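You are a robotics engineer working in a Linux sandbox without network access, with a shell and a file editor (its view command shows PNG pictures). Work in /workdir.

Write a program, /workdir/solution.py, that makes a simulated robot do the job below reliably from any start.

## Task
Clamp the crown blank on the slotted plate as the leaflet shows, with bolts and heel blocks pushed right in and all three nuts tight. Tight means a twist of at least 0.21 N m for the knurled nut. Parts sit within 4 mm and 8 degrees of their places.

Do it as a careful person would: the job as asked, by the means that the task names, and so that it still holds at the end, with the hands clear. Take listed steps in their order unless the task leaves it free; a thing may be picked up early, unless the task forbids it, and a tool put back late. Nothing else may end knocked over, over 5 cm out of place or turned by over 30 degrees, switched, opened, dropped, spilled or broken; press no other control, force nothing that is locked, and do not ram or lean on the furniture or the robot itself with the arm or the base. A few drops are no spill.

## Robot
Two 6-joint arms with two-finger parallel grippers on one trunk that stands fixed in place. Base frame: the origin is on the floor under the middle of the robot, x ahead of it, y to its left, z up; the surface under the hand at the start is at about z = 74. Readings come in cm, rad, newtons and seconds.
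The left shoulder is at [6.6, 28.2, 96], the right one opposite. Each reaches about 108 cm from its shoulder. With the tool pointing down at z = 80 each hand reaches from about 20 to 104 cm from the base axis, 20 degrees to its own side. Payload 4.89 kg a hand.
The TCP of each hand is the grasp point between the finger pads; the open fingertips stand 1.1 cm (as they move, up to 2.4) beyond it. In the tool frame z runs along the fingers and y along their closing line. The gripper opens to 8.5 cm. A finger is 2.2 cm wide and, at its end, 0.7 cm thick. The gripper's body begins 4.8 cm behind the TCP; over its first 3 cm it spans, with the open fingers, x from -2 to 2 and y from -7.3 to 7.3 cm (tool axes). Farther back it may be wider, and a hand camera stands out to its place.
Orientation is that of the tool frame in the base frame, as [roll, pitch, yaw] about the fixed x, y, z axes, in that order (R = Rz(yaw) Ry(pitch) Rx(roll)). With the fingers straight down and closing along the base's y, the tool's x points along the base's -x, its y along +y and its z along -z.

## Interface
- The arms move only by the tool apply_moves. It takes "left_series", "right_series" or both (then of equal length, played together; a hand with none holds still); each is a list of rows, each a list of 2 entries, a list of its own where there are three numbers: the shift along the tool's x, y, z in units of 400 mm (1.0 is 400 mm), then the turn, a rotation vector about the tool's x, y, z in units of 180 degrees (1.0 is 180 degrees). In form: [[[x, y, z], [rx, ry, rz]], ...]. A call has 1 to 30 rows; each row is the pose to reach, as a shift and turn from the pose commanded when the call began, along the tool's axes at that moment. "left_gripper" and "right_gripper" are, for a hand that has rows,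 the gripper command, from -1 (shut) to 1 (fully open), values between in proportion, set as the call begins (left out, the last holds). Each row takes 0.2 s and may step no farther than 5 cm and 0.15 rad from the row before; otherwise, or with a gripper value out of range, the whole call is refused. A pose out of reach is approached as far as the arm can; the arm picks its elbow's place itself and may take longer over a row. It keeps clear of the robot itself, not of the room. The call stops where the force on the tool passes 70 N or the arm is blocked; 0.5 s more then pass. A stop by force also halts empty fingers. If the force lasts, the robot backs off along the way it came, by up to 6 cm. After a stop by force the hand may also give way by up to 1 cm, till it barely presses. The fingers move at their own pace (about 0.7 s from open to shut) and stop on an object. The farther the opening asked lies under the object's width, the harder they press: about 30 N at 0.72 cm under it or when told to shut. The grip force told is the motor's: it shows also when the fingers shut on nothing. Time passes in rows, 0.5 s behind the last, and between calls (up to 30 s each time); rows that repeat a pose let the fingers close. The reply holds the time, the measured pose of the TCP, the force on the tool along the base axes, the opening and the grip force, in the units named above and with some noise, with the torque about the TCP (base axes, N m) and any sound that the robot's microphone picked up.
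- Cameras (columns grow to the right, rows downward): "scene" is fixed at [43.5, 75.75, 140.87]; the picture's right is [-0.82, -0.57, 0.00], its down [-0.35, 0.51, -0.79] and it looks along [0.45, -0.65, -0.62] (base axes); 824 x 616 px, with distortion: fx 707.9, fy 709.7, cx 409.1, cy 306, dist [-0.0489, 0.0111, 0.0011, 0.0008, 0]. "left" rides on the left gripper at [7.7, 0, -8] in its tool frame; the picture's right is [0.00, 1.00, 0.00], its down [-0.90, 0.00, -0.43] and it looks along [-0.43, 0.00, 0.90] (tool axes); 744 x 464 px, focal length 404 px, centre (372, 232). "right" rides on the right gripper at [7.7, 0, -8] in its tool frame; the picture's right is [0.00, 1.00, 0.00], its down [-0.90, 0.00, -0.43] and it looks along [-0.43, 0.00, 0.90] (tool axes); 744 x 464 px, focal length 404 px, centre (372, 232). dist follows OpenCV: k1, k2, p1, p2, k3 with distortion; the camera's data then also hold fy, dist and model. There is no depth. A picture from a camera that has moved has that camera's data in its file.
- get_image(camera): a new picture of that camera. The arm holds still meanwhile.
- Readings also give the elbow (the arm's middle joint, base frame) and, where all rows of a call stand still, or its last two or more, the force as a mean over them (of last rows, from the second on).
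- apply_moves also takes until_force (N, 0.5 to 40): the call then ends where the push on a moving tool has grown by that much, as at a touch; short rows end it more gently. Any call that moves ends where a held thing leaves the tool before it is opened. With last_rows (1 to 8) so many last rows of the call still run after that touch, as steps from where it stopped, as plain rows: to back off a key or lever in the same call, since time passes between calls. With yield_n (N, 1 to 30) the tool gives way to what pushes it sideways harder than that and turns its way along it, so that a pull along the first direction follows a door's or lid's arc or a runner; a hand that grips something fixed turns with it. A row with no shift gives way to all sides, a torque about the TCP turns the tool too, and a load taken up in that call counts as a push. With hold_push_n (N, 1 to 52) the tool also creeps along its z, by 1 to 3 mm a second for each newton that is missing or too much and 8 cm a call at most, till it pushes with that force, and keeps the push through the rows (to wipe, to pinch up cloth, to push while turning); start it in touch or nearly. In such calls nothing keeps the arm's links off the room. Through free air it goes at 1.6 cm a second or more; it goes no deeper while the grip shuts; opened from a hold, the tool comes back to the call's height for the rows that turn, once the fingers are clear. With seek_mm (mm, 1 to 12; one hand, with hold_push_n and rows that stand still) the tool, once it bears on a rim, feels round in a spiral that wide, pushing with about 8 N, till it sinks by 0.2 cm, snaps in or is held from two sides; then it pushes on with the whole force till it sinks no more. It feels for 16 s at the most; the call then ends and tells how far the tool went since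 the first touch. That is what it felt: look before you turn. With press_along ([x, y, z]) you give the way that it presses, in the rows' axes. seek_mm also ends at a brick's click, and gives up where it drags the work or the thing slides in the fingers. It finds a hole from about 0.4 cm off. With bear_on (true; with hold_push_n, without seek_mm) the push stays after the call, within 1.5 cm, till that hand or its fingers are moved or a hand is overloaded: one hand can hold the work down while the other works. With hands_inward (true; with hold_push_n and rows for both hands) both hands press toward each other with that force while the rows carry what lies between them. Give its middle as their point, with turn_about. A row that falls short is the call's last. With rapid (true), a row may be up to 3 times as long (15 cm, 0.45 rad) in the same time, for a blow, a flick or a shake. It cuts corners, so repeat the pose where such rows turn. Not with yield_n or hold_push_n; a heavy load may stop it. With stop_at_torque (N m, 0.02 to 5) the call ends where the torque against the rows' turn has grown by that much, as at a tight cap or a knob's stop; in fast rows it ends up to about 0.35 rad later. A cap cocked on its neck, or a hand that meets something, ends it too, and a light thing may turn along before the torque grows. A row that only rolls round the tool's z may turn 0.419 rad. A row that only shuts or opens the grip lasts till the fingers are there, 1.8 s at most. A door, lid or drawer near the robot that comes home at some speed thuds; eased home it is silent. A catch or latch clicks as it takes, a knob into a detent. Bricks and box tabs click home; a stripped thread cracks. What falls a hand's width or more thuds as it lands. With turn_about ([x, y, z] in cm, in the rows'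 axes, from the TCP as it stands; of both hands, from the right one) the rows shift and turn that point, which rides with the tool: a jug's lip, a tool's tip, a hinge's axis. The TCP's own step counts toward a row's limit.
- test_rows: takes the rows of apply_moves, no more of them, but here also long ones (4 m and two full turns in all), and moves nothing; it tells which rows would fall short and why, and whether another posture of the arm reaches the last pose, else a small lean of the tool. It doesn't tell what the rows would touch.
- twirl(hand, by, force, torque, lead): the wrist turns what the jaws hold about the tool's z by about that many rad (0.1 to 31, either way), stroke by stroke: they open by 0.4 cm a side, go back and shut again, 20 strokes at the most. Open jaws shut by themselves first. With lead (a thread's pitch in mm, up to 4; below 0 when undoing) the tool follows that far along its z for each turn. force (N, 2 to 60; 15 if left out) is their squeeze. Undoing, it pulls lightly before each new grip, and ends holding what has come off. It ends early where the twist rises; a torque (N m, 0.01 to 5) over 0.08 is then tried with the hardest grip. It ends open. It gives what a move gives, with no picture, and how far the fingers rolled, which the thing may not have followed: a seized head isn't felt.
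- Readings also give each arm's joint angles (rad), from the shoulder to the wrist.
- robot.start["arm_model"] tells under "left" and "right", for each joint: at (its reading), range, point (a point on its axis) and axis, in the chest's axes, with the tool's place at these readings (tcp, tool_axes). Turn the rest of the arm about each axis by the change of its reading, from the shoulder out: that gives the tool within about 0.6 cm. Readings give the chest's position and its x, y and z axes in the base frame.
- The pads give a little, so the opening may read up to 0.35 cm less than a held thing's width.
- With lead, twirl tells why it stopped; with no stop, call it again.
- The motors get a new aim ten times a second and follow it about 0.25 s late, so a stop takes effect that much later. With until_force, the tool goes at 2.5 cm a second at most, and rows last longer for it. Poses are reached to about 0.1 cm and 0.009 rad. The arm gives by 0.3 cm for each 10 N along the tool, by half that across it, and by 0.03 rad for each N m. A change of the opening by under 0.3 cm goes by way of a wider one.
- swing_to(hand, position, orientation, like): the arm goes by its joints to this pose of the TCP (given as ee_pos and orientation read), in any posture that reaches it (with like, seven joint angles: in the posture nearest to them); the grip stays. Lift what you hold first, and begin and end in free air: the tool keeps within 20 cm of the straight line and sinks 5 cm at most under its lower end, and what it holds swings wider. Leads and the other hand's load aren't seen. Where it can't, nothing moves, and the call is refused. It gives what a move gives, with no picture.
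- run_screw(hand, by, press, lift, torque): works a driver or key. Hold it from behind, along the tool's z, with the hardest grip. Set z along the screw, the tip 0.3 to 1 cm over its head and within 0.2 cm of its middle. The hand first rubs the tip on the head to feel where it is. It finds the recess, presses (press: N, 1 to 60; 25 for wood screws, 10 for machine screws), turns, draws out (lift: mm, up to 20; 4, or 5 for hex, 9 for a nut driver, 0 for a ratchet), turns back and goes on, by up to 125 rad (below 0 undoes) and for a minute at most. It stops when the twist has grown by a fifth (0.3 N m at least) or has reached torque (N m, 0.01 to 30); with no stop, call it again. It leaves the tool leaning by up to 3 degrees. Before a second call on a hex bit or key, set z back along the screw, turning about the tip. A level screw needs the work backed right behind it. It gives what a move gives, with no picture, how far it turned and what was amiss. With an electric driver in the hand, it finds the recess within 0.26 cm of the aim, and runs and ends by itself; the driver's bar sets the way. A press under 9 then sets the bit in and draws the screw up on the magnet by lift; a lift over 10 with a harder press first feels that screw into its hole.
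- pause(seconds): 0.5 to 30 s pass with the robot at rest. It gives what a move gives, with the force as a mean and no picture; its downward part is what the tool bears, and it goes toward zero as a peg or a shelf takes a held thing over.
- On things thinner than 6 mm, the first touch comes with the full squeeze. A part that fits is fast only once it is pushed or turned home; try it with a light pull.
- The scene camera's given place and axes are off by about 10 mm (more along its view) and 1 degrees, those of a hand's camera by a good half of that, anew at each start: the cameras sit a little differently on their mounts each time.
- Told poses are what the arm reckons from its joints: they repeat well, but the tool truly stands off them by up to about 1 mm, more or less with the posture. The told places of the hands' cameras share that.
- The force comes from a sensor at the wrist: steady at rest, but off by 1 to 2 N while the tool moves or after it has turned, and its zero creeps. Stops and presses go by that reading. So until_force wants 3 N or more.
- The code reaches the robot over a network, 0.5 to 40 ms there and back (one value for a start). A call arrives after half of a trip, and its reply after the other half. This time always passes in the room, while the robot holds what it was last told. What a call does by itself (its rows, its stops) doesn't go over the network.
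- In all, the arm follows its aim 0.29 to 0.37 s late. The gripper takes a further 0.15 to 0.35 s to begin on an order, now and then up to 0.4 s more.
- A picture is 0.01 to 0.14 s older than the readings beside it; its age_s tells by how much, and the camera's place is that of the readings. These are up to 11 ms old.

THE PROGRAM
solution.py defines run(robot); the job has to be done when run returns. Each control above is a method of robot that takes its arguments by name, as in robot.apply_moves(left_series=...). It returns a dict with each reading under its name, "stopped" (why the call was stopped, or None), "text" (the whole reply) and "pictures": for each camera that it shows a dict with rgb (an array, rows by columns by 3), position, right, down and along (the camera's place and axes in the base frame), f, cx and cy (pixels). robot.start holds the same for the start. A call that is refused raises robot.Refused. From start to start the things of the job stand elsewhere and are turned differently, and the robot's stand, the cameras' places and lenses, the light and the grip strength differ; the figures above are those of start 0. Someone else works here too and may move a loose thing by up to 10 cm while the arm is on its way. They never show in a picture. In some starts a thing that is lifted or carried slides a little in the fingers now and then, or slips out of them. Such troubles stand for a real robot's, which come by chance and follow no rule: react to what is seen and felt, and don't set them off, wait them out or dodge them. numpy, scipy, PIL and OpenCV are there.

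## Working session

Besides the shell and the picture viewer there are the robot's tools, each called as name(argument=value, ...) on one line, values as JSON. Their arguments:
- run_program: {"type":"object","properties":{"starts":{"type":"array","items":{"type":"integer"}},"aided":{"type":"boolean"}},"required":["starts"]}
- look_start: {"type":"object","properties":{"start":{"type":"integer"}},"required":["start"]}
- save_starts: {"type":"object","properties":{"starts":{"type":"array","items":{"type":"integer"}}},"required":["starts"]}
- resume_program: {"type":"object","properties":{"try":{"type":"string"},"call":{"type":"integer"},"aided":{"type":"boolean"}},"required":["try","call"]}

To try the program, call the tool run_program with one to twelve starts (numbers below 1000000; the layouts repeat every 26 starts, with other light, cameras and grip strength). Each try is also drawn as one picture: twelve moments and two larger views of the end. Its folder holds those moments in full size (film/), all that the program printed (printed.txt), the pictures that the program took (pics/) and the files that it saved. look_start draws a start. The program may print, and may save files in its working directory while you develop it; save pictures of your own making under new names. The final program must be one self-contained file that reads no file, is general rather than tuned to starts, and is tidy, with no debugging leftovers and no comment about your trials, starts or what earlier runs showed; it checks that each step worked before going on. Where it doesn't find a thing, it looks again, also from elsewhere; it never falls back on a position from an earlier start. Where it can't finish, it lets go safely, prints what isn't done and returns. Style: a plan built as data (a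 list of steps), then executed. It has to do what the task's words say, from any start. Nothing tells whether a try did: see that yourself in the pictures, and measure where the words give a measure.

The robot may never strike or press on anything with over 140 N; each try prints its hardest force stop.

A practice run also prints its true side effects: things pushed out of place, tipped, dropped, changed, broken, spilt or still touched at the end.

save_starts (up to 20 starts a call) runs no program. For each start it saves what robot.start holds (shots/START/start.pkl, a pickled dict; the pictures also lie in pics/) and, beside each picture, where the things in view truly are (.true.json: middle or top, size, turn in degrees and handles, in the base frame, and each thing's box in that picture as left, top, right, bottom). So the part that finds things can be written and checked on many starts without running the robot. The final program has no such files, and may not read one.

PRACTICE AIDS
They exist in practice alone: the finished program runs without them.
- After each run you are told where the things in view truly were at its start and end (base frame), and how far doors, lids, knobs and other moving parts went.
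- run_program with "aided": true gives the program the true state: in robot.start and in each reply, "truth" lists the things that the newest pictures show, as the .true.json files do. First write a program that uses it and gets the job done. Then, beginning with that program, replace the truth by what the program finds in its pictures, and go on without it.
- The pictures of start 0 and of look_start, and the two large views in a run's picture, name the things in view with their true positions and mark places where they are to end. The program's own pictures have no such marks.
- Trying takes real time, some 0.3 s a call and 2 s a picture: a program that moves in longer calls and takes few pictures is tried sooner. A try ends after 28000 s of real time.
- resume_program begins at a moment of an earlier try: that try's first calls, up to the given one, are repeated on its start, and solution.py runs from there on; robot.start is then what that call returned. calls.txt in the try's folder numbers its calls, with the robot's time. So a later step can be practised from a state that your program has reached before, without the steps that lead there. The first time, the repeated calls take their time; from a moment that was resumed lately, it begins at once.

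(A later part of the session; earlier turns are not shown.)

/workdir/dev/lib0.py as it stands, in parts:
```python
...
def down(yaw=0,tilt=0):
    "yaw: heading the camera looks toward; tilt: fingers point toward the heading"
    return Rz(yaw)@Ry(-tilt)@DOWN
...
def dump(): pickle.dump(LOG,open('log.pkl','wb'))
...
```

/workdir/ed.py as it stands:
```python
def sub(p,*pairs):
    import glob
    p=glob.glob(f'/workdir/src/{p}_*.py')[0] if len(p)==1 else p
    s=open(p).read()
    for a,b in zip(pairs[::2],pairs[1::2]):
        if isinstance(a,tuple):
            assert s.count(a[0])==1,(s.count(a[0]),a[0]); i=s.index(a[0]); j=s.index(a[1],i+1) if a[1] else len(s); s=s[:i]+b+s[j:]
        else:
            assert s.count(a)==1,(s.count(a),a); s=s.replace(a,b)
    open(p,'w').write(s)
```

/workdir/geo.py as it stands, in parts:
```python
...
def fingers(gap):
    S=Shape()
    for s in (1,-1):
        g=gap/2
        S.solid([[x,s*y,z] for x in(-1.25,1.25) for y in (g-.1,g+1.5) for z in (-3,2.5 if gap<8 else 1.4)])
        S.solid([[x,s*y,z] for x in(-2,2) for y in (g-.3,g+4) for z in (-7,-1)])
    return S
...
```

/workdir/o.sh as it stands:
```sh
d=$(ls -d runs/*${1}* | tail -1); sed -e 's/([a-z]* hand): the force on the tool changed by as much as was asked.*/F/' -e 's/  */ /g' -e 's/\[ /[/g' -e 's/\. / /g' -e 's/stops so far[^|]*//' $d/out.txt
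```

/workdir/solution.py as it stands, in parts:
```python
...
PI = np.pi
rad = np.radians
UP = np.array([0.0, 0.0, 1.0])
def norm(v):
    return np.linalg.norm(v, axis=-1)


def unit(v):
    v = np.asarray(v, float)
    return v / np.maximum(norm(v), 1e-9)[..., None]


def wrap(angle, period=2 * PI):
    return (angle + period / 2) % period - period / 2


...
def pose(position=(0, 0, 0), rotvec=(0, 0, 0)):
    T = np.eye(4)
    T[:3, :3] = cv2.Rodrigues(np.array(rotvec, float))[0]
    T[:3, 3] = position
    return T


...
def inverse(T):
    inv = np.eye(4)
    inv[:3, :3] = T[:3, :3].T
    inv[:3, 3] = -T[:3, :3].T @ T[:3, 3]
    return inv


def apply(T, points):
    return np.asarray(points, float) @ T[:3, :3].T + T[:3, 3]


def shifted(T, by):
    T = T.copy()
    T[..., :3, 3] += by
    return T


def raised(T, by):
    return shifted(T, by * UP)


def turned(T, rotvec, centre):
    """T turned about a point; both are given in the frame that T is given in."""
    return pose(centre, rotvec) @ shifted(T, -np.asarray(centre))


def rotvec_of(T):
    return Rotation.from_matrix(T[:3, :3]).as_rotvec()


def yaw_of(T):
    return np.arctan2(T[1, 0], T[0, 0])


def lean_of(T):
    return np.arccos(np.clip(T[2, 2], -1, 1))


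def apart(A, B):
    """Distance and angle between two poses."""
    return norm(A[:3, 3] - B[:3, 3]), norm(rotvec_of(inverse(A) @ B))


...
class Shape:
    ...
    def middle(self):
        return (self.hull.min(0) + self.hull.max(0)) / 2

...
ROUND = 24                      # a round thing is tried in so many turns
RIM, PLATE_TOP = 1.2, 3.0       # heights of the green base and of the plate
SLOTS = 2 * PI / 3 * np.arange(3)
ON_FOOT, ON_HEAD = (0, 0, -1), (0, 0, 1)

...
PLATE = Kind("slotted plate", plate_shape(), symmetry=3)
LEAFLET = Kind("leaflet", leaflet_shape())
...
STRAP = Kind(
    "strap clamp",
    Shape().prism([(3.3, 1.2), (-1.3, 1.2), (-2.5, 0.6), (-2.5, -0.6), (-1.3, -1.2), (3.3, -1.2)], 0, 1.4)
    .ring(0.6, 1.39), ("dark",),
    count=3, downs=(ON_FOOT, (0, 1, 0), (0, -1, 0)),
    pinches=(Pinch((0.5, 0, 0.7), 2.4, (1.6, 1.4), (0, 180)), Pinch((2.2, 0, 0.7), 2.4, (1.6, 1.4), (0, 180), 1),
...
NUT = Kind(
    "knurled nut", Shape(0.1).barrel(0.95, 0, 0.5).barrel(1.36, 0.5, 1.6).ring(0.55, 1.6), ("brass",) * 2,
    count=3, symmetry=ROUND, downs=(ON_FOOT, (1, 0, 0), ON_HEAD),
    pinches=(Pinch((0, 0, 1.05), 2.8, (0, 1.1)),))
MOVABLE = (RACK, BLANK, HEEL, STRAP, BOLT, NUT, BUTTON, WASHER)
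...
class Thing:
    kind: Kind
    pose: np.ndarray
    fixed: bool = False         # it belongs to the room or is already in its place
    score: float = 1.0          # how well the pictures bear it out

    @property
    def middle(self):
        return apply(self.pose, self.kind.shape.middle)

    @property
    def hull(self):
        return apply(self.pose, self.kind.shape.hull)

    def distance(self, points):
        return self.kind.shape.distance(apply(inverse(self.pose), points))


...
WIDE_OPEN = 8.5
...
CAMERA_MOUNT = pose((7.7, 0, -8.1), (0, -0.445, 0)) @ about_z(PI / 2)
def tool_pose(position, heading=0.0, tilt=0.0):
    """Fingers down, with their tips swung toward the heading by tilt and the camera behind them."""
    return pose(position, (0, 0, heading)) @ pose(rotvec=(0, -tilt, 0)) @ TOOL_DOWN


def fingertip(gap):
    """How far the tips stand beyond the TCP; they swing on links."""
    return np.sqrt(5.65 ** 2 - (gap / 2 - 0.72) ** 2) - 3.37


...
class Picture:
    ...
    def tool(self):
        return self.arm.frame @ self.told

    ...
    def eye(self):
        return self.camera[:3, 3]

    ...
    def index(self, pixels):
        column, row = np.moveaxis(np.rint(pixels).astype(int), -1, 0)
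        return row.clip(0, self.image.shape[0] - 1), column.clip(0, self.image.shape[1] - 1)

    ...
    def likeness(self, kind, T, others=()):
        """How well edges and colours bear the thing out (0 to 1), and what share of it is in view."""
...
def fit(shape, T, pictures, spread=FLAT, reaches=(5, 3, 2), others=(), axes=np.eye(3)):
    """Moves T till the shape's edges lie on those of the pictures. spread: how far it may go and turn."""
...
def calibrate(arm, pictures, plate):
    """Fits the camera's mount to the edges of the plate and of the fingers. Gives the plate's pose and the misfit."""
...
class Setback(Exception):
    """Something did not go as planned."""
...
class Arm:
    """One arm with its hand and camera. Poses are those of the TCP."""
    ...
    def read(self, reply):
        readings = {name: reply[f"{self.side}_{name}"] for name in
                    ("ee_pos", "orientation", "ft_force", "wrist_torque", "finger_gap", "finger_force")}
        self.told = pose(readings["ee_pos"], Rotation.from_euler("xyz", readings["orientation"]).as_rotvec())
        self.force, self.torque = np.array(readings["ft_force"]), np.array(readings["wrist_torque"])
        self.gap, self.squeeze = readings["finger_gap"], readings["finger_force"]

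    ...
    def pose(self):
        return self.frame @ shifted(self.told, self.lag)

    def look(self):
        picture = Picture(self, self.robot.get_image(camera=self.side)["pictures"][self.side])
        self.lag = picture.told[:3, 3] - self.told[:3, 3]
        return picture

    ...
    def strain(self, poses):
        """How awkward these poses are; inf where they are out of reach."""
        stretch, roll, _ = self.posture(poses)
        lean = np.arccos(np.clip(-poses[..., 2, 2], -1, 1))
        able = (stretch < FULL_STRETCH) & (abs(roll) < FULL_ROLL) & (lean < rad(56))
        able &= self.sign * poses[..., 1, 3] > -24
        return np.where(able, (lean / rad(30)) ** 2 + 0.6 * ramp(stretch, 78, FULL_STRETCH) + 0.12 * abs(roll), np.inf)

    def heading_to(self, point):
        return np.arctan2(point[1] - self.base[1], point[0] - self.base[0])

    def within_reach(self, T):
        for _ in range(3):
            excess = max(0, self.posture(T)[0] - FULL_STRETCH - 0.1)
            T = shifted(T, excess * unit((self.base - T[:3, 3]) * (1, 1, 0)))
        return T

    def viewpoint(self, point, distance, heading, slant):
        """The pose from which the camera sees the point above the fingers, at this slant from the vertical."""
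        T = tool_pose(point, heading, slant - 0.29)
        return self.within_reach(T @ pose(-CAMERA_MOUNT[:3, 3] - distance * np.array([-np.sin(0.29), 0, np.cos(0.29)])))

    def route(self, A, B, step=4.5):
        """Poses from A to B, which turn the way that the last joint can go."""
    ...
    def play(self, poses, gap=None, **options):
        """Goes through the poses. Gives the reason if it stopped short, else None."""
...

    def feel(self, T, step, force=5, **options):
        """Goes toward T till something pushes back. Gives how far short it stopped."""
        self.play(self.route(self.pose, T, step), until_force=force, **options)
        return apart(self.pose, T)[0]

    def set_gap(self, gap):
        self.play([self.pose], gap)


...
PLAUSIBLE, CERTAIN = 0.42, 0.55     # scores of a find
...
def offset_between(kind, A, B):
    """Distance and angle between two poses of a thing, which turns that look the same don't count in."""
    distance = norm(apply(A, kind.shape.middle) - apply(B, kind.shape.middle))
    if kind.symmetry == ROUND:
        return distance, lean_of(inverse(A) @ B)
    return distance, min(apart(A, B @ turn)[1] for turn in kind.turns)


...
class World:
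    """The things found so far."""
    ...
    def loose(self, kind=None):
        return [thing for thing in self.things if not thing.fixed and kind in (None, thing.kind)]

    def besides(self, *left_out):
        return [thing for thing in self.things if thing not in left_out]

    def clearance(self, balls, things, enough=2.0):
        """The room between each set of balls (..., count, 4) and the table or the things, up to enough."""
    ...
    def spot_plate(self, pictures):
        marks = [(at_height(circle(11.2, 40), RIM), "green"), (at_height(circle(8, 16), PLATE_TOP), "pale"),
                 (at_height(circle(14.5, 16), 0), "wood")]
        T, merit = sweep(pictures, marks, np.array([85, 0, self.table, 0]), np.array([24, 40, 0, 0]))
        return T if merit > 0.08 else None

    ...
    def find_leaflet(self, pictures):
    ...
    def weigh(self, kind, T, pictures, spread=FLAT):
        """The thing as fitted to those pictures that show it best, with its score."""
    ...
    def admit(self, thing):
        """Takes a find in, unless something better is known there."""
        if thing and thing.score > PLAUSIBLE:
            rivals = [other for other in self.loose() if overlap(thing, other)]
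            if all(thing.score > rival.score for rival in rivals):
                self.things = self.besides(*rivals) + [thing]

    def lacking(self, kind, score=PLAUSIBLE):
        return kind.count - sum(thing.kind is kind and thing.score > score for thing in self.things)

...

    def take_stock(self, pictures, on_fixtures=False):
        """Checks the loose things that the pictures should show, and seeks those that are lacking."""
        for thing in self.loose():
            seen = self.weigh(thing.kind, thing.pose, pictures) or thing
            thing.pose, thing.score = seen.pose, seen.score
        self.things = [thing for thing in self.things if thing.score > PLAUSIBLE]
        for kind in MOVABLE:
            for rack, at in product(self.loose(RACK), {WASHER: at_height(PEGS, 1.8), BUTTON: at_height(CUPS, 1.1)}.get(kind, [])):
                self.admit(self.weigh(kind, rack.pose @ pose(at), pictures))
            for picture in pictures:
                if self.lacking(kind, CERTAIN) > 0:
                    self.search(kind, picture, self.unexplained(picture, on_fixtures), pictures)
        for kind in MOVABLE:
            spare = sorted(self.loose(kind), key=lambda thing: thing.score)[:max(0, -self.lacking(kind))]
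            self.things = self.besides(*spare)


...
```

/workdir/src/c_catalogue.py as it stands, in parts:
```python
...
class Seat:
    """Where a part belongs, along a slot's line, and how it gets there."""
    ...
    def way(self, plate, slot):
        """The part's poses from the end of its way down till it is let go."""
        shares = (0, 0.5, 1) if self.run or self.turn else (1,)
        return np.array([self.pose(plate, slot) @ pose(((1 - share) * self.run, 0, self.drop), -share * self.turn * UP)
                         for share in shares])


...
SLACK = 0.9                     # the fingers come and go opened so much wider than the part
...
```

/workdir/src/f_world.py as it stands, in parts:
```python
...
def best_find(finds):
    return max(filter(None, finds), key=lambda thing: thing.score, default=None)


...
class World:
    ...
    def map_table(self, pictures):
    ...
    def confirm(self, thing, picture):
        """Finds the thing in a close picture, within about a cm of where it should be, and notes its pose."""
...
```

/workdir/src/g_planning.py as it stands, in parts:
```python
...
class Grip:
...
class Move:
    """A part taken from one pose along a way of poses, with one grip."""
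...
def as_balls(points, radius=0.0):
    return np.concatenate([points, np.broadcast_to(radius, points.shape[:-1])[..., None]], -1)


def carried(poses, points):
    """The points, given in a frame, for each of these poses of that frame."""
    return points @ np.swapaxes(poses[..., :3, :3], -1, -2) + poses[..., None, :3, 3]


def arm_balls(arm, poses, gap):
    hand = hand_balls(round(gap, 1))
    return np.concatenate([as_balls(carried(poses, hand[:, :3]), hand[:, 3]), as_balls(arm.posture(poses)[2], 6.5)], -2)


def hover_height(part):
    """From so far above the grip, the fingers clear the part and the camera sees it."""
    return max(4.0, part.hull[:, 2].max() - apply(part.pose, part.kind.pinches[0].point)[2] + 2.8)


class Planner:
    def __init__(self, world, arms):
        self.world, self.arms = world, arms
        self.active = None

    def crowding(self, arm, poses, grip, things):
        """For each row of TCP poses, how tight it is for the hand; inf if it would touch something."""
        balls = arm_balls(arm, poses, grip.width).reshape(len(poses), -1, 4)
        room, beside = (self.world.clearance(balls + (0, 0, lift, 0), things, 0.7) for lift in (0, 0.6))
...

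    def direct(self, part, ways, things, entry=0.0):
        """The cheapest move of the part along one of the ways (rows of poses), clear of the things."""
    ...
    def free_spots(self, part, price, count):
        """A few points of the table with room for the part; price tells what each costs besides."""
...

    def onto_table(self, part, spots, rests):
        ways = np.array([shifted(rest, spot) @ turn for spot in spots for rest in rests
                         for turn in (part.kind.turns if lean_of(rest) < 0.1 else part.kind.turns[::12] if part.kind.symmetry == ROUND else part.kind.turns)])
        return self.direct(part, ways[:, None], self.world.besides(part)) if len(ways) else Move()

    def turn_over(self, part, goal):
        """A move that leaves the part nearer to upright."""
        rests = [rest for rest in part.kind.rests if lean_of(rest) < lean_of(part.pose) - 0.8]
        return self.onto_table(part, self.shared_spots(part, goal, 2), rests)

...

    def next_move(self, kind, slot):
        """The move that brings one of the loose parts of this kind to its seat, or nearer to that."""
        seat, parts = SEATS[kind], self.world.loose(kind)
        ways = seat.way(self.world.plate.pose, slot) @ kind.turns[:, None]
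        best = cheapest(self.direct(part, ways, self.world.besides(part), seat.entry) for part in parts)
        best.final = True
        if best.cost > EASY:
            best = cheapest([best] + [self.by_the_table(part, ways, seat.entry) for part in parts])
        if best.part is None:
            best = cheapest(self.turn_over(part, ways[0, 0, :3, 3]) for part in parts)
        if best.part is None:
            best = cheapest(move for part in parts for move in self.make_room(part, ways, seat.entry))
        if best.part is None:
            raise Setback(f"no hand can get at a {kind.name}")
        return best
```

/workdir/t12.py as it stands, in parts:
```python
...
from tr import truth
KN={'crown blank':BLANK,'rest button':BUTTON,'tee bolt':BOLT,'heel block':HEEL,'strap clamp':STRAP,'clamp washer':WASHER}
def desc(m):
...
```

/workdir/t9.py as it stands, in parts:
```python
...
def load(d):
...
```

```bash
cd /workdir && python3 - <<'E'
from ed import sub
sub('e',('    def feel(self','    def set_gap'),'''    def feel(self, T, way=-UP, force=5, **options):
        """Goes along a line to T till something pushes back. Gives how far short it stopped."""
        def shortfall():
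            return (T - self.pose)[:3, 3] @ way
        rest = np.arange(0, 30) * 0.2 + np.arange(-6, 24).clip(0) * 0.3
        self.play([shifted(T, -left * way) for left in rest[::-1] if left <= max(shortfall(), 0)],
                  until_force=force, **options)
        return shortfall()

    def turn(self, angle, axis, centre, **options):
        """Turns the hand about a line and holds still at the end; a plain roll goes faster."""
        rolls = abs(self.pose[:3, 2] @ axis) > 0.999
        count = int(abs(angle) / (0.4 if rolls else 0.14)) + 1
        if rolls:
            axis, centre = self.pose[:3, 2], self.pose[:3, 3]
        return self.play([turned(self.pose, angle * min(k / count, 1) * axis, centre) for k in range(1, count + 1)], **options)

''')
sub('g',('    def onto_table','    def turn_over'),'''    def onto_table(self, part, spots, rests):
        def turns(rest):
            return part.kind.turns[::12 if part.kind.symmetry == ROUND and lean_of(rest) > 0.1 else 1]
        ways = np.array([shifted(rest, spot) @ turn for spot in spots for rest in rests for turn in turns(rest)])
        return self.direct(part, ways[:, None], self.world.besides(part)) if len(ways) else Move()

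''')
open('src/g_planning.py','a').write('''    def stroke(self, nut):
        """The arm, its first pose and the angle of the longest stroke that turns the nut down."""
        best, grip = (0, None, None, 0), Grip(None, NUT.pinches[0].width, 0)
        tips = np.r_[nut.middle[:2], self.world.table + NUT_HOME + 0.5]
        for arm, tilt in product(self.arms, rad([0, 7, 12, 17, 22])):
            poses = np.array([tool_pose(tips, arm.heading_to(tips) + turn, tilt) @ pose(-fingertip(grip.width) * UP)
                              for turn in np.arange(2.4, -2.41, -0.1)])
            costs = arm.strain(poses) + arm.strain(raised(poses, 2))
            able = np.isfinite(costs + self.crowding(arm, poses, grip, self.world.besides(nut)))
            for first, end in np.flatnonzero(np.diff(np.r_[0, able, 0])).reshape(-1, 2):
                angle = 0.1 * (end - 1 - first)
                merit = (min(angle, 2.6) - 2 * tilt if tilt else angle) + 0.3 * (arm is self.active)
                if angle > 0.5 and merit > best[0]:
                    spare = int(5 * (angle - 2.6)) if tilt and angle > 2.6 else 0
                    best = merit, arm, poses[first + spare], angle - 0.2 * spare
        if best[1] is None:
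            raise Setback("no hand can turn the nut")
        return best[1:]

''')
sub('c','''RIM, PLATE_TOP = 1.2, 3.0       # heights of the green base and of the plate
''','''RIM, PLATE_TOP = 1.2, 3.0       # heights of the green base and of the plate
NUT_HOME, PITCH = 7.3, 0.15     # height of a nut that is run down; how far a turn takes it
''')
E
cat > src/h_job.py <<'E'

# ------------------------------------------------------------- doing the work

OVERVIEW = ((70, 33, 38, 20), (95, 33, 42, 35), (95, 11, 42, 35), (70, 11, 38, 20))     # x, y, distance, slant
PLATE_VIEWS = ((29, 0, 15, 8.5), (27, -65, 30, 5), (27, 65, 20, 2.5))   # distance, heading, slant, finger gap
IN_PLACE = (0.3, rad(6.5))      # a part counts as seated within this distance and angle
TIGHT = 0.3                     # N m; the task asks for 0.21 at least


class Job:
    """The skills, and what has been achieved so far."""

    def __init__(self, robot):
        self.arms = [Arm(robot, "left"), Arm(robot, "right")]
        self.world = World()
        self.planner = Planner(self.world, self.arms)
        self.seated = {}        # (kind, slot): the part
        self.twists = {}        # slot: the twist that its nut was last felt to bear
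        self.load = None        # the part in the active hand, with its pose in the tool frame
        self.last_seen = None   # where the latest part went missing

    # ---- getting about

    def use(self, arm):
        for other in self.arms:
            if other is not arm and apart(other.pose, other.rest)[0] > 3:
                self.travel(other, other.rest)
        self.planner.active = arm

    def travel(self, arm, goal, gap=None):
        """Goes up, across and down. An empty hand stays above all loose parts, a load as low as it can."""
        ends, things = (arm.pose, goal), self.world.things
        lowest = self.world.table + 12 * (self.load is None and norm((goal - arm.pose)[:2, 3]) > 3)
        for level in max(lowest, min(T[2, 3] for T in ends)) + np.arange(0, 22, 1.5):
            corners = [arm.within_reach(raised(T, max(0, level - T[2, 3]))) for T in ends]
            poses = np.array(arm.route(*corners, 1.0))
            balls = [arm_balls(arm, poses, width) for width in (arm.gap, gap or arm.gap)]
            if self.load:
                points = apply(self.load.pose, self.load.kind.shape.points[::4])
                balls += [as_balls(carried(raised(poses, -sag), points)) for sag in (0, self.load.kind.sag - 0.4)]
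            if self.world.clearance(np.hstack(balls).reshape(-1, 4), things) > 1.2:
                break
        arm.move(*corners, goal, gap=gap)

    # ---- looking

    def view(self, arm, point, distance, heading, slant, gap=WIDE_OPEN):
        self.use(arm)
        self.travel(arm, arm.viewpoint(point, distance, heading, slant), gap)
        return arm.look()

    def overview(self, arm, shift=0.0):
        return [self.view(arm, (x - shift, (y + shift) * arm.sign, self.world.table), distance - abs(shift), 0, rad(slant))
                for x, y, distance, slant in OVERVIEW]

    def survey(self, attempt):
        """Calibrates both hand cameras on the plate, then maps the table and what is on it."""
        world, pictures, plate = self.world, [], None
        for arm in self.arms:
            arm.frame, arm.mount = np.eye(4), CAMERA_MOUNT
            wide = self.overview(arm, (0, 4, -4)[attempt % 3])
            centre = spot_plate(wide, (85, 0, world.table), (24, 40)) if plate is None else plate[:3, 3]
            if centre is None:
                self.arms.reverse()
                raise Setback("the plate is not to be seen")
            close = [self.view(arm, centre + PLATE_TOP * UP, distance + attempt,
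                               arm.heading_to(centre) + rad(heading) * arm.sign, rad(slant), gap)
                     for distance, heading, slant, gap in PLATE_VIEWS]
            seen = calibrate(arm, close + wide[2:], centre)
            if seen is None:
                raise Setback("the pictures of the plate do not agree")
            plate = seen if plate is None else plate
            arm.frame = plate @ inverse(seen)
            pictures += wide + close
        world.plate, world.table = Thing(PLATE, plate, fixed=True), plate[2, 3]
        world.things = [world.plate]
        world.map_table(pictures)
        world.find_leaflet(pictures)
        world.take_stock(pictures)

    def surveyed(self):
        return self.world.plate is not None

    def look_for(self, kind, attempt):
        """Seeks missing parts: close to where one was last seen, then all over the table."""
        world, pictures = self.world, []
        point = np.r_[(world.plate.middle if self.last_seen is None else self.last_seen)[:2], world.table + 1]
        arms = sorted(self.arms, key=lambda arm: norm(arm.base - point) - 15 * (arm is self.planner.active))

        def around():
            return [self.view(arms[0], point, distance, arms[0].heading_to(point) + turn + 0.2 * (attempt % 3 - 1), slant)
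                    for distance, turn, slant in ((30, 0, 0.3), (25, -1.0, 0.5), (25, 1.0, 0.5))]

        for views in (around, *(lambda arm=arm: self.overview(arm, (4, -4, 0)[attempt % 3]) for arm in arms)):
            pictures = views() + pictures
            for on_fixtures in (False, True):
                world.take_stock(pictures, on_fixtures)
                world.search_seats(kind, [slot for slot in range(kind.count) if (kind, slot) not in self.seated], pictures)
                if world.lacking(kind) <= 0:
                    return

    def lose(self, part):
        self.world.things, self.last_seen = self.world.besides(part), part.middle

    # ---- picking and placing

    def take(self, move):
        """Looks at the part from close by and grips it."""
        arm, part, grip, planned = move.arm, move.part, move.grip, move.part.pose
        self.use(arm)
        self.travel(arm, raised(move.start @ grip.tool, hover_height(part)), min(grip.width + 3, WIDE_OPEN))
        if not self.world.confirm(part, arm.look()):
            self.lose(part)
            raise Setback(f"the {part.kind.name} is no longer where it was")
        if not np.less(offset_between(part.kind, planned, part.pose), (0.5, 0.2)).all():
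            raise Setback(f"the {part.kind.name} lies otherwise than planned for")
        target = part.pose @ inverse(planned) @ move.start @ grip.tool
        arm.move(raised(target, hover_height(part) - 1.2), gap=grip.width + SLACK)
        self.lose(part)
        if arm.feel(target) > 0.3:
            raise Setback(f"the fingers met something on their way to the {part.kind.name}")
        miss = (inverse(arm.pose) @ target)[:3, 3] * (1, 0, 1)
        arm.set_gap(0)
        if abs(arm.gap - grip.width) > 0.25:
            arm.set_gap(max(arm.gap, grip.width) + SLACK)
            raise Setback(f"the fingers did not close on the {part.kind.name} as they should")
        self.load = Thing(part.kind, pose(miss) @ inverse(grip.tool))

    def in_hand(self, picture):
        """Notes how the load sits in the fingers. Gives how far it has slid, or inf if it is not seen."""
        kind, T = self.load.kind, picture.tool @ self.load.pose
        closing = unit(picture.tool[:3, 1] * (1, 1, 0))
        axes = np.c_[np.cross(closing, UP), closing, UP]
        finds = []
        for slide in np.arange(0, kind.sag, 0.3):
            spread = (0.08, 0.02, 0.2, 0.005, 0.1, 0.005) if slide else (0.04, 0.01, 0.03, 0.002, 0.004, 0.002)
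            seen = fit(kind.shape, raised(T, -slide), [picture], spread, axes=axes)
            finds.append(Thing(kind, seen, score=picture.likeness(kind, seen)[0] + 0.08 * (not slide)))
        best = best_find(finds)
        if best.score < PLAUSIBLE:
            return np.inf
        self.load.pose = inverse(picture.tool) @ best.pose
        return norm(best.middle - apply(T, kind.shape.middle))

    def release(self, arm, lift):
        """Opens the fingers and draws them off. Gives the part, where it was let go."""
        part, self.load = Thing(self.load.kind, arm.pose @ self.load.pose), None
        self.last_seen = part.middle
        arm.set_gap(arm.gap + SLACK)
        arm.move(raised(arm.pose, lift), step=1.5)
        return part

    def lower(self, arm, target, seat):
        """Lowers the load into its hole or over its pin, feeling round if it lands on the rim."""
        beyond = 0 if seat.drop else 0.3
        allowed = beyond + max(0.3, 0.4 * (seat.entry - seat.drop))
        arm.move(raised(target, arm.pose[2, 3] - target[2, 3] - 0.5))
        if arm.feel(raised(target, -beyond)) > allowed and seat.entry:
            arm.play([arm.pose] * 2, hold_push_n=8, seek_mm=4)
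            arm.feel(raised(arm.pose, target[2, 3] - beyond - arm.pose[2, 3]))
        return arm.pose[2, 3] - target[2, 3] + beyond < allowed

    def slide_home(self, arm, home, inward):
        """Pushes the load along its slot till it butts, giving way to the slot's sides."""
        for _ in range(4):
            left = (home - arm.pose)[:3, 3] @ inward
            if arm.feel(shifted(arm.pose, (left + 0.5) * inward), inward, force=10, yield_n=3) < 0.65:
                break

    def put(self, move, seat):
        """Takes the load to the end of its way and lets it go there."""
        arm, kind, plate = move.arm, self.load.kind, self.world.plate
        for _ in range(3):
            self.travel(arm, raised(move.way[0], seat.entry + kind.sag + 1) @ inverse(self.load.pose))
            picture = arm.look()
            slide = self.in_hand(picture)
            seen = plate.pose
            if move.final:
                others = self.world.besides(plate) + [Thing(kind, picture.tool @ self.load.pose)]
                seen = fit(PLATE.shape, plate.pose, [picture], (0.1, 0.1, 0.01, 0, 0, 0.002), (4, 3, 2), others)
            tools = seen @ inverse(plate.pose) @ move.way @ inverse(self.load.pose)
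            room = self.world.clearance(arm_balls(arm, tools, arm.gap).reshape(-1, 4), self.world.things)
            if slide > 1.5 or (slide > 0.25 and (room < 0 or np.isinf(arm.strain(tools)).any())):
                raise Setback(f"the {kind.name} has slid in the fingers")
            if self.lower(arm, tools[0], seat):
                break
        else:
            raise Setback(f"the {kind.name} does not go into its place")
        if seat.run:
            self.slide_home(arm, tools[-1], unit((tools[-1] - tools[0])[:3, 3]))
        if seat.turn:
            arm.turn(seat.turn, -UP, (arm.pose @ self.load.pose)[:3, 3])
        part = self.release(arm, hover_height(Thing(kind, move.way[-1])))
        part.pose = raised(move.way[-1], -seat.drop)
        arm.set_gap(min(arm.gap + 2, WIDE_OPEN))
        if not self.world.confirm(part, arm.look()):
            raise Setback(f"the {kind.name} is not where it was put")
        self.world.things.append(part)

    def set_down(self, arm):
        """Puts the load on a free spot of the table, as it is held."""
        part = Thing(self.load.kind, arm.pose @ self.load.pose)
        grip, bottom = Grip(None, arm.gap, 0), arm_balls(arm, arm.pose, arm.gap)[:, 2].min()
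        spots = self.planner.free_spots(part, lambda spots: 0.05 * norm(spots - part.middle), 12)
        ends = np.array([shifted(arm.pose, spot - (*part.middle[:2], bottom - 0.15)) for spot in spots])
        costs = self.planner.crowding(arm, ends, grip, self.world.things) + arm.strain(raised(ends, 8))
        end = ends[np.argmin(costs + 0.2 * np.arange(len(ends)))]
        self.travel(arm, raised(end, 2 * part.kind.shape.radius + 1))
        arm.feel(end)
        self.release(arm, 2 * part.kind.shape.radius + 1)

    def let_go(self):
        """Leaves the working hand empty and clear of everything."""
        arm = self.planner.active
        if self.load and arm.gap > 0.3:
            self.set_down(arm)
        elif arm:
            if self.load:
                self.load, self.last_seen = None, arm.pose[:3, 3]
            if arm.squeeze > 1.5:
                arm.set_gap(arm.gap + SLACK)
            arm.move(raised(arm.pose, max(0, self.world.table + 13 - arm.pose[2, 3])), step=1.5)

    def note_seats(self, kind):
        """Counts the loose parts that are seen in their places as seated."""
        for part, slot in product(self.world.loose(kind), range(kind.count)):
            seat = SEATS[kind].pose(self.world.plate.pose, slot)
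            if (kind, slot) not in self.seated and np.less(offset_between(kind, part.pose, seat), IN_PLACE).all():
                self.seated[kind, slot], part.fixed = part, True

    def seat(self, kind, slot, attempt):
        """Makes one move toward a part of this kind in this place."""
        if self.world.lacking(kind) > 0:
            self.look_for(kind, attempt)
            self.note_seats(kind)
        if not self.is_seated(kind, slot):
            if not self.world.loose(kind):
                raise Setback(f"no {kind.name} is to be found")
            move = self.planner.next_move(kind, slot)
            self.take(move)
            self.put(move, SEATS[kind] if move.final else Seat(0, 0))
            self.note_seats(kind)

    def is_seated(self, kind, slot):
        return (kind, slot) in self.seated

    def withdraw(self, attempt):
        self.use(None)

    def withdrawn(self):
        return all(apart(arm.pose, arm.rest)[0] < 3 for arm in self.arms)

E
cat > src/i_plan.py <<'E'

# ------------------------------------------------------------------- the plan

@dataclass(frozen=True)
class Step:
    text: str
    action: callable            # action(job, *what, attempt)
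    check: callable             # check(job, *what) tells whether it is done
    what: tuple = ()
    attempts: int = 8


PLACES = ((1, "far right"), (2, "far left"), (0, "near"))
PLAN = [
    Step("find the plate and the parts", Job.survey, Job.surveyed, attempts=4),
    *(Step(f"seat the {kind.name}" + f" of the {name} slot" * (kind.count > 1), Job.seat, Job.is_seated, (kind, slot))
      for kind in SEATS for slot, name in PLACES[-kind.count:]),
    Step("take the hands clear", Job.withdraw, Job.withdrawn, attempts=3),
]


def attempt(robot, text, action, *arguments):
    """Runs an action. Tells whether it ended without a setback."""
    try:
        action(*arguments)
        return True
    except (Setback, robot.Refused) as setback:
        print(f"{text}: {setback}")
        return False


def run(robot):
    job, made = Job(robot), dict.fromkeys(PLAN, 0)
    while undone := [step for step in PLAN if not step.check(job, *step.what)]:
        step = undone[0]
        if made[step] == step.attempts:
            attempt(robot, "take the hands clear", job.withdraw, 0)
            print("Not done:", "; ".join(step.text for step in undone if not step.check(job, *step.what)))
            return
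        if not attempt(robot, step.text, step.action, job, *step.what, made[step]):
            any(attempt(robot, "let go", job.let_go) for _ in range(3))
        made[step] += 1
    print("The crown blank is clamped and all three nuts are tight.")
E
python3 - <<'E'
from ed import sub
sub('f','''    def take_stock(self''','''    def search_seats(self, kind, slots, pictures):
        """Seeks a missing part in these seats and on its way into them."""
        seat = SEATS[kind]
        for slot in slots:
            if self.lacking(kind) > 0:
                places = product(np.arange(0, seat.run + 0.1, 0.5), [0], np.arange(0, seat.entry - 0.3, 0.8) if seat.entry else [0])
                turns = np.arange(-1.2, 1.3, 0.3) if kind is STRAP else [0]
                self.admit(best_find(self.weigh(kind, seat.pose(self.plate.pose, slot) @ pose(place, turn * UP), pictures)
                                     for place, turn in product(places, turns)))

    def take_stock(self''')
E
cat > dev/wrap.py <<'E'

# ---- dev wrapper
import pickle as _pk, sys as _sys, traceback as _tb, time as _tm, base64 as _b64, zlib as _zl
np.set_printoptions(suppress=True,precision=2,linewidth=250)
_K={k.name:k for k in MOVABLE+(LEAFLET,PLATE)}
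class _D: n=0; t=0; log=[]; states={}; job=None; truth=[]; rep=None; RESUME=None; EXP=None; STOP=None
def _p(*a): print(f'[{_D.n} {_D.t:.0f}]',*[('%.2f'%x if isinstance(x,(float,np.floating)) else x) for x in a],flush=True)
def _state(j):
    w=j.world
    return dict(arms=[(a.side,a.frame,a.mount,a.lag,a.table_tint) for a in j.arms],things=[(t.kind.name,t.pose,t.fixed,t.score) for t in w.things],table=w.table,spots=w.spots,
      seated={(k.name,s):w.things.index(t) for (k,s),t in j.seated.items() if t in w.things},active=j.planner.active and j.planner.active.side,load=j.load and (j.load.kind.name,j.load.pose),last=j.last_seen,twists=dict(j.twists))
def _restore(j,s):
    w=j.world; A={a.side:a for a in j.arms}
    for side,*v in s['arms']: a=A[side]; a.frame,a.mount,a.lag,a.table_tint=v
    w.things=[Thing(_K[n],*v) for n,*v in s['things']]; w.table=s['table']; w.spots=s['spots']; w.plate=next((t for t in w.things if t.kind is PLATE),None)
    j.seated={(_K[n],k):w.things[i] for (n,k),i in s['seated'].items()}; j.planner.active=A.get(s['active']); j.load=s['load'] and Thing(_K[s['load'][0]],s['load'][1]); j.last_seen=s['last']; j.twists=s['twists']
def _vs(t):
    c=[u for u in _D.truth or [] if u['name']=={'washer':'clamp washer'}.get(t.kind.name,t.kind.name)]
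    if not c: return ''
    u=min(c,key=lambda u:norm(u['centre']-t.middle)); s='err%s'%(t.middle-u['centre'])
    if t.kind.symmetry<3: s+='/%.0f'%np.degrees(wrap(yaw_of(t.pose)-rad(u['yaw']),2*PI/t.kind.symmetry))
    return s+(' tilt%s'%u['tilt'] if u['tilt'] else '')
class _R:
    def __init__(s,r): s.r=r; s.start=r.start; s.Refused=r.Refused
    def __getattr__(s,name):
        def f(**k):
            _D.n+=1
            rep=getattr(s.r,name)(**k); _D.t=rep.get('time_s',_D.t)
            if name=='get_image':
                _D.truth=rep.get('truth'); a=[a for a in _D.job.arms if a.side==k['camera']]
                sh=dict(rep['pictures'][k['camera']]); del sh['rgb']
                _D.log.append(dict(n=_D.n,side=k['camera'],gap=a[0].gap if a else 0,shot=sh,truth=_D.truth,state=_state(_D.job),by=_sys._getframe(2).f_code.co_name))
            else:
                _D.rep=rep
                if rep['stopped'] and 'as was asked' not in rep['stopped'] or 'out of reach' in rep['text'] or 'seek_mm' in k or 'sound' in rep['text'] or 'heard' in rep['text']:
                    _p('  !',[x for x in k if x[-6:] not in('series','ripper')],'|'.join(x for x in rep['text'].split('\n') if not x.startswith(('left_','right_','time_s','chest')))[:300])
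            return rep
        return f
def _hook(cls,name,after=None,before=None):
    f=getattr(cls,name)
    def g(*a,**k):
        b=before(*a,**k) if before else None; r=f(*a,**k)
        if after: after(r,b,*a,**k)
        return r
    setattr(cls,name,g)
def _desc(m):
    a=m.start@m.grip.tool; b=m.way[0]@m.grip.tool; t=lambda T:np.degrees(np.arctan2(-T[2,0],-T[2,2]))
    return '%s%s %s cost %.1f tilt(%d,%d) from %s to %s'%(m.part.kind.name,'' if m.final else '*',m.arm.side[0].upper(),m.cost,round(t(a)),round(t(b)),m.part.middle.round(1),m.way[-1][:3,3].round(1))
def _init(r,b,j,*a):
    _D.job=j
    if _D.RESUME: _D.n,s=_pk.loads(_zl.decompress(_b64.b64decode(_D.RESUME))); _restore(j,s)
_hook(Job,'__init__',_init)
_hook(Planner,'next_move',lambda r,b,*a:_p(' plan',_desc(r),'%.0fs'%(_tm.process_time()-b)),lambda *a:_tm.process_time())
_hook(World,'confirm',lambda r,b,w,t,p,*a,**k:_p('  confirm',r,p.likeness(t.kind,t.pose,w.besides(t))[0],'d',t.middle-b,_vs(t)),lambda w,t,*a,**k:t.middle)
def _ih(r,b,j,p):
    t=Thing(j.load.kind,p.tool@j.load.pose); _p('  in_hand',r,p.likeness(t.kind,t.pose)[0],'d',j.load.middle-apply(b,t.kind.shape.middle),'ry',rotvec_of(j.load.pose@inverse(b))[1],_vs(t))
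_hook(Job,'in_hand',_ih,lambda j,p:j.load.pose)
_hook(Arm,'feel',lambda r,b,a,T,*x,**k:_p('  feel',r,'e',(a.pose-T)[:3,3],'F',a.force,'hit' if _D.rep['stopped'] else ''))
_hook(World,'take_stock',lambda r,b,w,*a,**k:_p(' stock %.0fs'%(_tm.process_time()-b),{k.name:w.lacking(k) for k in MOVABLE if w.lacking(k)},['%s %s %.2f'%(t.kind.name,t.middle.round(1),t.score) for t in w.loose() if t.score<CERTAIN or lean_of(t.pose)>.1]),lambda *a,**k:_tm.process_time())
_attempt,_run=attempt,run
class _Stop(Exception): pass
def attempt(robot,text,*a):
    _p('==',text); _D.states[_D.n]=(text,_state(_D.job))
    if _D.STOP and _D.STOP in text: raise _Stop
    return _attempt(robot,text,*a)
def run(robot):
    o=_sys.stdout; _sys.stdout=open('out.txt','w'); R=_R(robot)
    try:
        try: _run(R)
        except _Stop:
            if _D.EXP: _D.EXP(_D.job,R)
    except Exception: _tb.print_exc(file=_sys.stdout); print('crash',file=o)
    _p('end'); _D.states[_D.n]=('end',_state(_D.job))
    _pk.dump(dict(start={k:v for k,v in robot.start.items() if k!='pictures'},log=_D.log,states=_D.states),open('log.pkl','wb')); _sys.stdout.flush()
E
cat > mk.py <<'E'
# mk.py [final] [stop=TEXT] [exp=FILE] [resume=TRYDIR:N]
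import sys,glob,pickle,base64,zlib,py_compile
o=dict(a.split('=',1) if '=' in a else (a,1) for a in sys.argv[1:])
s=''.join(open(f).read() for f in sorted(glob.glob('src/[a-z]_*.py')))
if 'final' not in o:
    s+=open('dev/wrap.py').read()
    if 'stop' in o: s+=f"_D.STOP={o['stop']!r}\n"
    if 'exp' in o: s+=open(f"dev/{o['exp']}.py").read()+"\n_D.EXP=exp\n"
    if 'resume' in o:
        d,n=o['resume'].split(':'); L=pickle.load(open(glob.glob(f'runs/{d}')[0]+'/log.pkl','rb')); n=int(n)
        s+=f"_D.RESUME={base64.b64encode(zlib.compress(pickle.dumps((n,L['states'][n][1]))))!r}\n"
open('solution.py','w').write(s); py_compile.compile('solution.py',doraise=True)
E
python3 mk.py && python3 -c "import solution"
```

```text
(no output)
```

run_program(starts=[0,5,13,22], aided=true)

```text
start 0: the program ran to its end; ended at 619 s after 338 calls; force stops 0; side effects: none; picture: runs/012_start0/film.png
truly, at the start (base frame, cm): crown blank middle [79.1, -5.6, 75.9], turned 169.0 degrees; rest button middle [67.2, -10.2, 75.1], turned 113.0 degrees; tee bolt middle [93.6, 27.5, 77.9], turned -13.0 degrees; heel block middle [72.8, 16.9, 76.2], turned 15.0 degrees; strap clamp middle [72.0, 29.0, 74.7], turned 92.0 degrees; clamp washer middle [93.3, -9.1, 76.0], turned -81.0 degrees; rest button middle [67.1, 0.2, 75.1], turned -38.0 degrees; tee bolt middle [87.6, 39.4, 77.9], turned 4.0 degrees; heel block middle [85.5, 27.9, 76.2], turned 13.0 degrees; strap clamp middle [78.6, 39.7, 74.7], turned -149.0 degrees; clamp washer middle [94.1, -14.2, 76.0], turned -81.0 degrees; rest button middle [79.2, 2.2, 76.3], turned -18.0 degrees; tee bolt middle [105.1, 39.8, 77.9], turned -19.0 degrees; heel block middle [86.6, 34.9, 76.2], turned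 -5.0 degrees; strap clamp middle [70.6, 38.6, 74.7], turned 15.0 degrees; clamp washer middle [95.0, -19.3, 76.0], turned -81.0 degrees
truly, at the end (base frame, cm): crown blank middle [88.0, 9.0, 79.8], turned -176.0 degrees; rest button middle [86.4, 11.7, 76.8], turned 56.0 degrees; tee bolt middle [90.8, 13.9, 79.1], turned 58.0 degrees; heel block middle [80.0, 9.0, 77.4], turned 0.0 degrees; strap clamp middle [81.9, 9.1, 80.2], turned 180.0 degrees; clamp washer middle [90.8, 13.9, 81.1], turned -55.0 degrees; tee bolt middle [90.8, 4.1, 79.1], turned -62.0 degrees; heel block middle [92.0, 15.9, 77.4], turned 60.0 degrees; strap clamp middle [91.0, 14.3, 80.2], turned 59.0 degrees; clamp washer middle [90.8, 4.1, 81.1], turned -44.0 degrees; tee bolt middle [82.4, 9.0, 79.1], turned -2.0 degrees; heel block middle [92.0, 2.1, 77.4], turned -61.0 degrees; strap clamp middle [91.0, 3.8, 80.2], turned -60.0 degrees; clamp washer middle [82.4, 9.1, 81.1], turned -82.0 degrees; knurled nut middle [90.8, 13.9, 82.9], turned -69.0 degrees; knurled nut middle [82.4, 9.0, 82.9], turned -25.0 degrees

start 5: the program ran to its end; ended at 517 s after 293 calls; force stops 0; side effects: none; picture: runs/012_start5/film.png
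truly, at the start (base frame, cm): crown blank middle [77.9, -18.8, 75.9], turned 72.0 degrees; rest button middle [69.8, 8.7, 75.1], turned -125.0 degrees; tee bolt middle [87.1, 15.2, 77.9], turned 28.0 degrees; heel block middle [75.8, 11.7, 76.2], turned -19.0 degrees; strap clamp middle [67.4, 2.4, 74.7], turned 13.0 degrees; clamp washer middle [92.0, -24.5, 76.0], turned -86.0 degrees; rest button middle [94.7, -20.0, 75.1], turned 167.0 degrees; tee bolt middle [95.2, 15.9, 77.9], turned -2.0 degrees; heel block middle [79.6, 24.1, 76.2], turned 0.0 degrees; strap clamp middle [78.7, 18.1, 74.7], turned -173.0 degrees; clamp washer middle [92.4, -29.7, 76.0], turned -86.0 degrees; rest button middle [93.0, -5.4, 76.3], turned 95.0 degrees; tee bolt middle [88.4, 20.6, 77.9], turned 28.0 degrees; heel block middle [83.7, 34.0, 76.2], turned 34.0 degrees; strap clamp middle [71.5, 28.9, 74.7], turned 1.0 degrees; clamp washer middle [92.8, -34.9, 76.0], turned -86.0 degrees
truly, at the end (base frame, cm): crown blank middle [83.0, -1.0, 79.8], turned 72.0 degrees; tee bolt middle [85.8, 3.9, 79.1], turned 58.0 degrees; heel block middle [87.0, -8.0, 77.4], turned -60.0 degrees; strap clamp middle [86.0, -6.3, 80.2], turned -60.0 degrees; clamp washer middle [85.8, 3.9, 81.1], turned -61.0 degrees; rest button middle [81.4, -3.7, 76.8], turned -170.0 degrees; tee bolt middle [77.4, -1.0, 79.1], turned 0.0 degrees; heel block middle [87.0, 5.9, 77.4], turned 60.0 degrees; strap clamp middle [76.9, -1.0, 80.2], turned 180.0 degrees; clamp washer middle [85.8, -5.9, 81.1], turned -93.0 degrees; tee bolt middle [85.9, -5.9, 79.1], turned -61.0 degrees; heel block middle [75.0, -1.0, 77.4], turned 0.0 degrees; strap clamp middle [86.1, 4.3, 80.2], turned 58.0 degrees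; clamp washer middle [77.3, -1.0, 81.1], turned -90.0 degrees; knurled nut middle [85.9, -5.9, 82.9], turned 70.0 degrees; knurled nut middle [77.4, -1.0, 82.9], turned 108.0 degrees

start 13: the program ran to its end; ended at 634 s after 316 calls; force stops 0; side effects: none; picture: runs/012_start13/film.png
truly, at the start (base frame, cm): crown blank middle [78.1, -17.7, 75.9], turned -90.0 degrees; rest button middle [83.7, -36.0, 74.7], turned 116.0 degrees; tee bolt middle [78.4, 21.0, 77.9], turned -7.0 degrees; heel block middle [77.9, 12.6, 76.2], turned 20.0 degrees; strap clamp middle [65.7, 16.8, 74.7], turned 99.0 degrees; clamp washer middle [91.7, -24.5, 76.0], turned -68.0 degrees; rest button middle [98.7, 1.4, 75.1], turned -68.0 degrees; tee bolt middle [91.0, 18.7, 77.9], turned -17.0 degrees; heel block middle [80.4, 25.5, 76.2], turned 17.0 degrees; strap clamp middle [70.6, 26.7, 74.7], turned -145.0 degrees; clamp washer middle [93.6, -29.3, 76.0], turned -68.0 degrees; rest button middle [67.6, -18.7, 75.1], turned -1.0 degrees; tee bolt middle [97.9, 22.7, 77.9], turned -21.0 degrees; heel block middle [78.1, 39.1, 76.2], turned -91.0 degrees; strap clamp middle [68.5, 41.7, 74.7], turned -117.0 degrees; clamp washer middle [95.5, -34.2, 76.0], turned -68.0 degrees
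truly, at the end (base frame, cm): crown blank middle [83.0, -1.0, 79.8], turned -90.0 degrees; tee bolt middle [85.8, -5.9, 79.1], turned -61.0 degrees; heel block middle [86.9, -7.9, 77.4], turned -60.0 degrees; strap clamp middle [86.0, -6.2, 80.2], turned -59.0 degrees; clamp washer middle [85.8, 3.9, 81.1], turned -48.0 degrees; rest button middle [81.5, -3.7, 76.8], turned -41.0 degrees; heel block middle [86.9, 5.9, 77.4], turned 60.0 degrees; strap clamp middle [86.0, 4.2, 80.2], turned 60.0 degrees; clamp washer middle [85.8, -5.9, 81.1], turned -93.0 degrees; tee bolt middle [77.3, -1.0, 79.1], turned 0.0 degrees; heel block middle [74.9, -1.0, 77.4], turned -180.0 degrees; strap clamp middle [76.9, -1.0, 80.2], turned -180.0 degrees; clamp washer middle [77.4, -1.0, 81.1], turned -43.0 degrees; knurled nut middle [85.8, -5.9, 82.9], turned -107.0 degrees; knurled nut middle [77.3, -1.0, 82.9], turned -111.0 degrees; knurled nut middle [85.8, 3.8, 82.9], turned -92.0 degrees

start 22: the program ran to its end; ended at 423 s after 243 calls; force stops 10, the hardest at 83 N; side effects: none; picture: runs/012_start22/film.png
truly, at the start (base frame, cm): crown blank middle [77.1, -21.8, 75.9], turned -86.0 degrees; rest button middle [73.3, -14.7, 75.1], turned -58.0 degrees; tee bolt middle [86.9, 19.5, 77.9], turned -15.0 degrees; heel block middle [72.3, 7.7, 76.2], turned -33.0 degrees; strap clamp middle [64.6, 21.6, 74.7], turned 157.0 degrees; clamp washer middle [91.0, -20.8, 76.0], turned -90.0 degrees; rest button middle [74.4, -7.2, 76.3], turned -109.0 degrees; tee bolt middle [80.5, 13.4, 77.9], turned 0.0 degrees; heel block middle [90.4, 12.0, 76.2], turned -34.0 degrees; strap clamp middle [73.2, 25.7, 74.7], turned -14.0 degrees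; clamp washer middle [91.0, -26.0, 76.0], turned -90.0 degrees; rest button middle [95.3, -29.3, 75.1], turned -95.0 degrees; tee bolt middle [84.7, 34.0, 77.9], turned 2.0 degrees; heel block middle [94.0, 34.6, 76.2], turned 31.0 degrees; strap clamp middle [70.3, 39.2, 74.7], turned -178.0 degrees; clamp washer middle [91.0, -31.2, 76.0], turned -90.0 degrees
truly, at the end (base frame, cm): crown blank middle [83.0, -1.0, 79.8], turned -67.0 degrees; tee bolt middle [85.8, 3.9, 79.1], turned 60.0 degrees; heel block middle [72.3, 7.7, 76.2], turned -33.0 degrees; strap clamp middle [64.6, 21.6, 74.7], turned 157.0 degrees; clamp washer middle [91.0, -20.8, 76.0], turned -90.0 degrees; rest button middle [81.4, -3.7, 76.8], turned -107.0 degrees; tee bolt middle [85.8, -5.8, 79.1], turned -60.0 degrees; heel block middle [90.4, 12.0, 76.2], turned -34.0 degrees; strap clamp middle [73.2, 25.7, 74.7], turned -14.0 degrees; clamp washer middle [91.0, -26.0, 76.0], turned -90.0 degrees; tee bolt middle [73.0, -0.8, 79.1], turned -20.0 degrees; heel block middle [94.0, 34.6, 76.2], turned 31.0 degrees; strap clamp middle [70.3, 39.2, 74.7], turned -178.0 degrees; clamp washer middle [91.0, -31.2, 76.0], turned -90.0 degrees; knurled nut middle [80.9, -41.8, 74.8], turned -102.0 degrees; knurled nut middle [80.9, -30.5, 74.8], turned -128.0 degrees
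```

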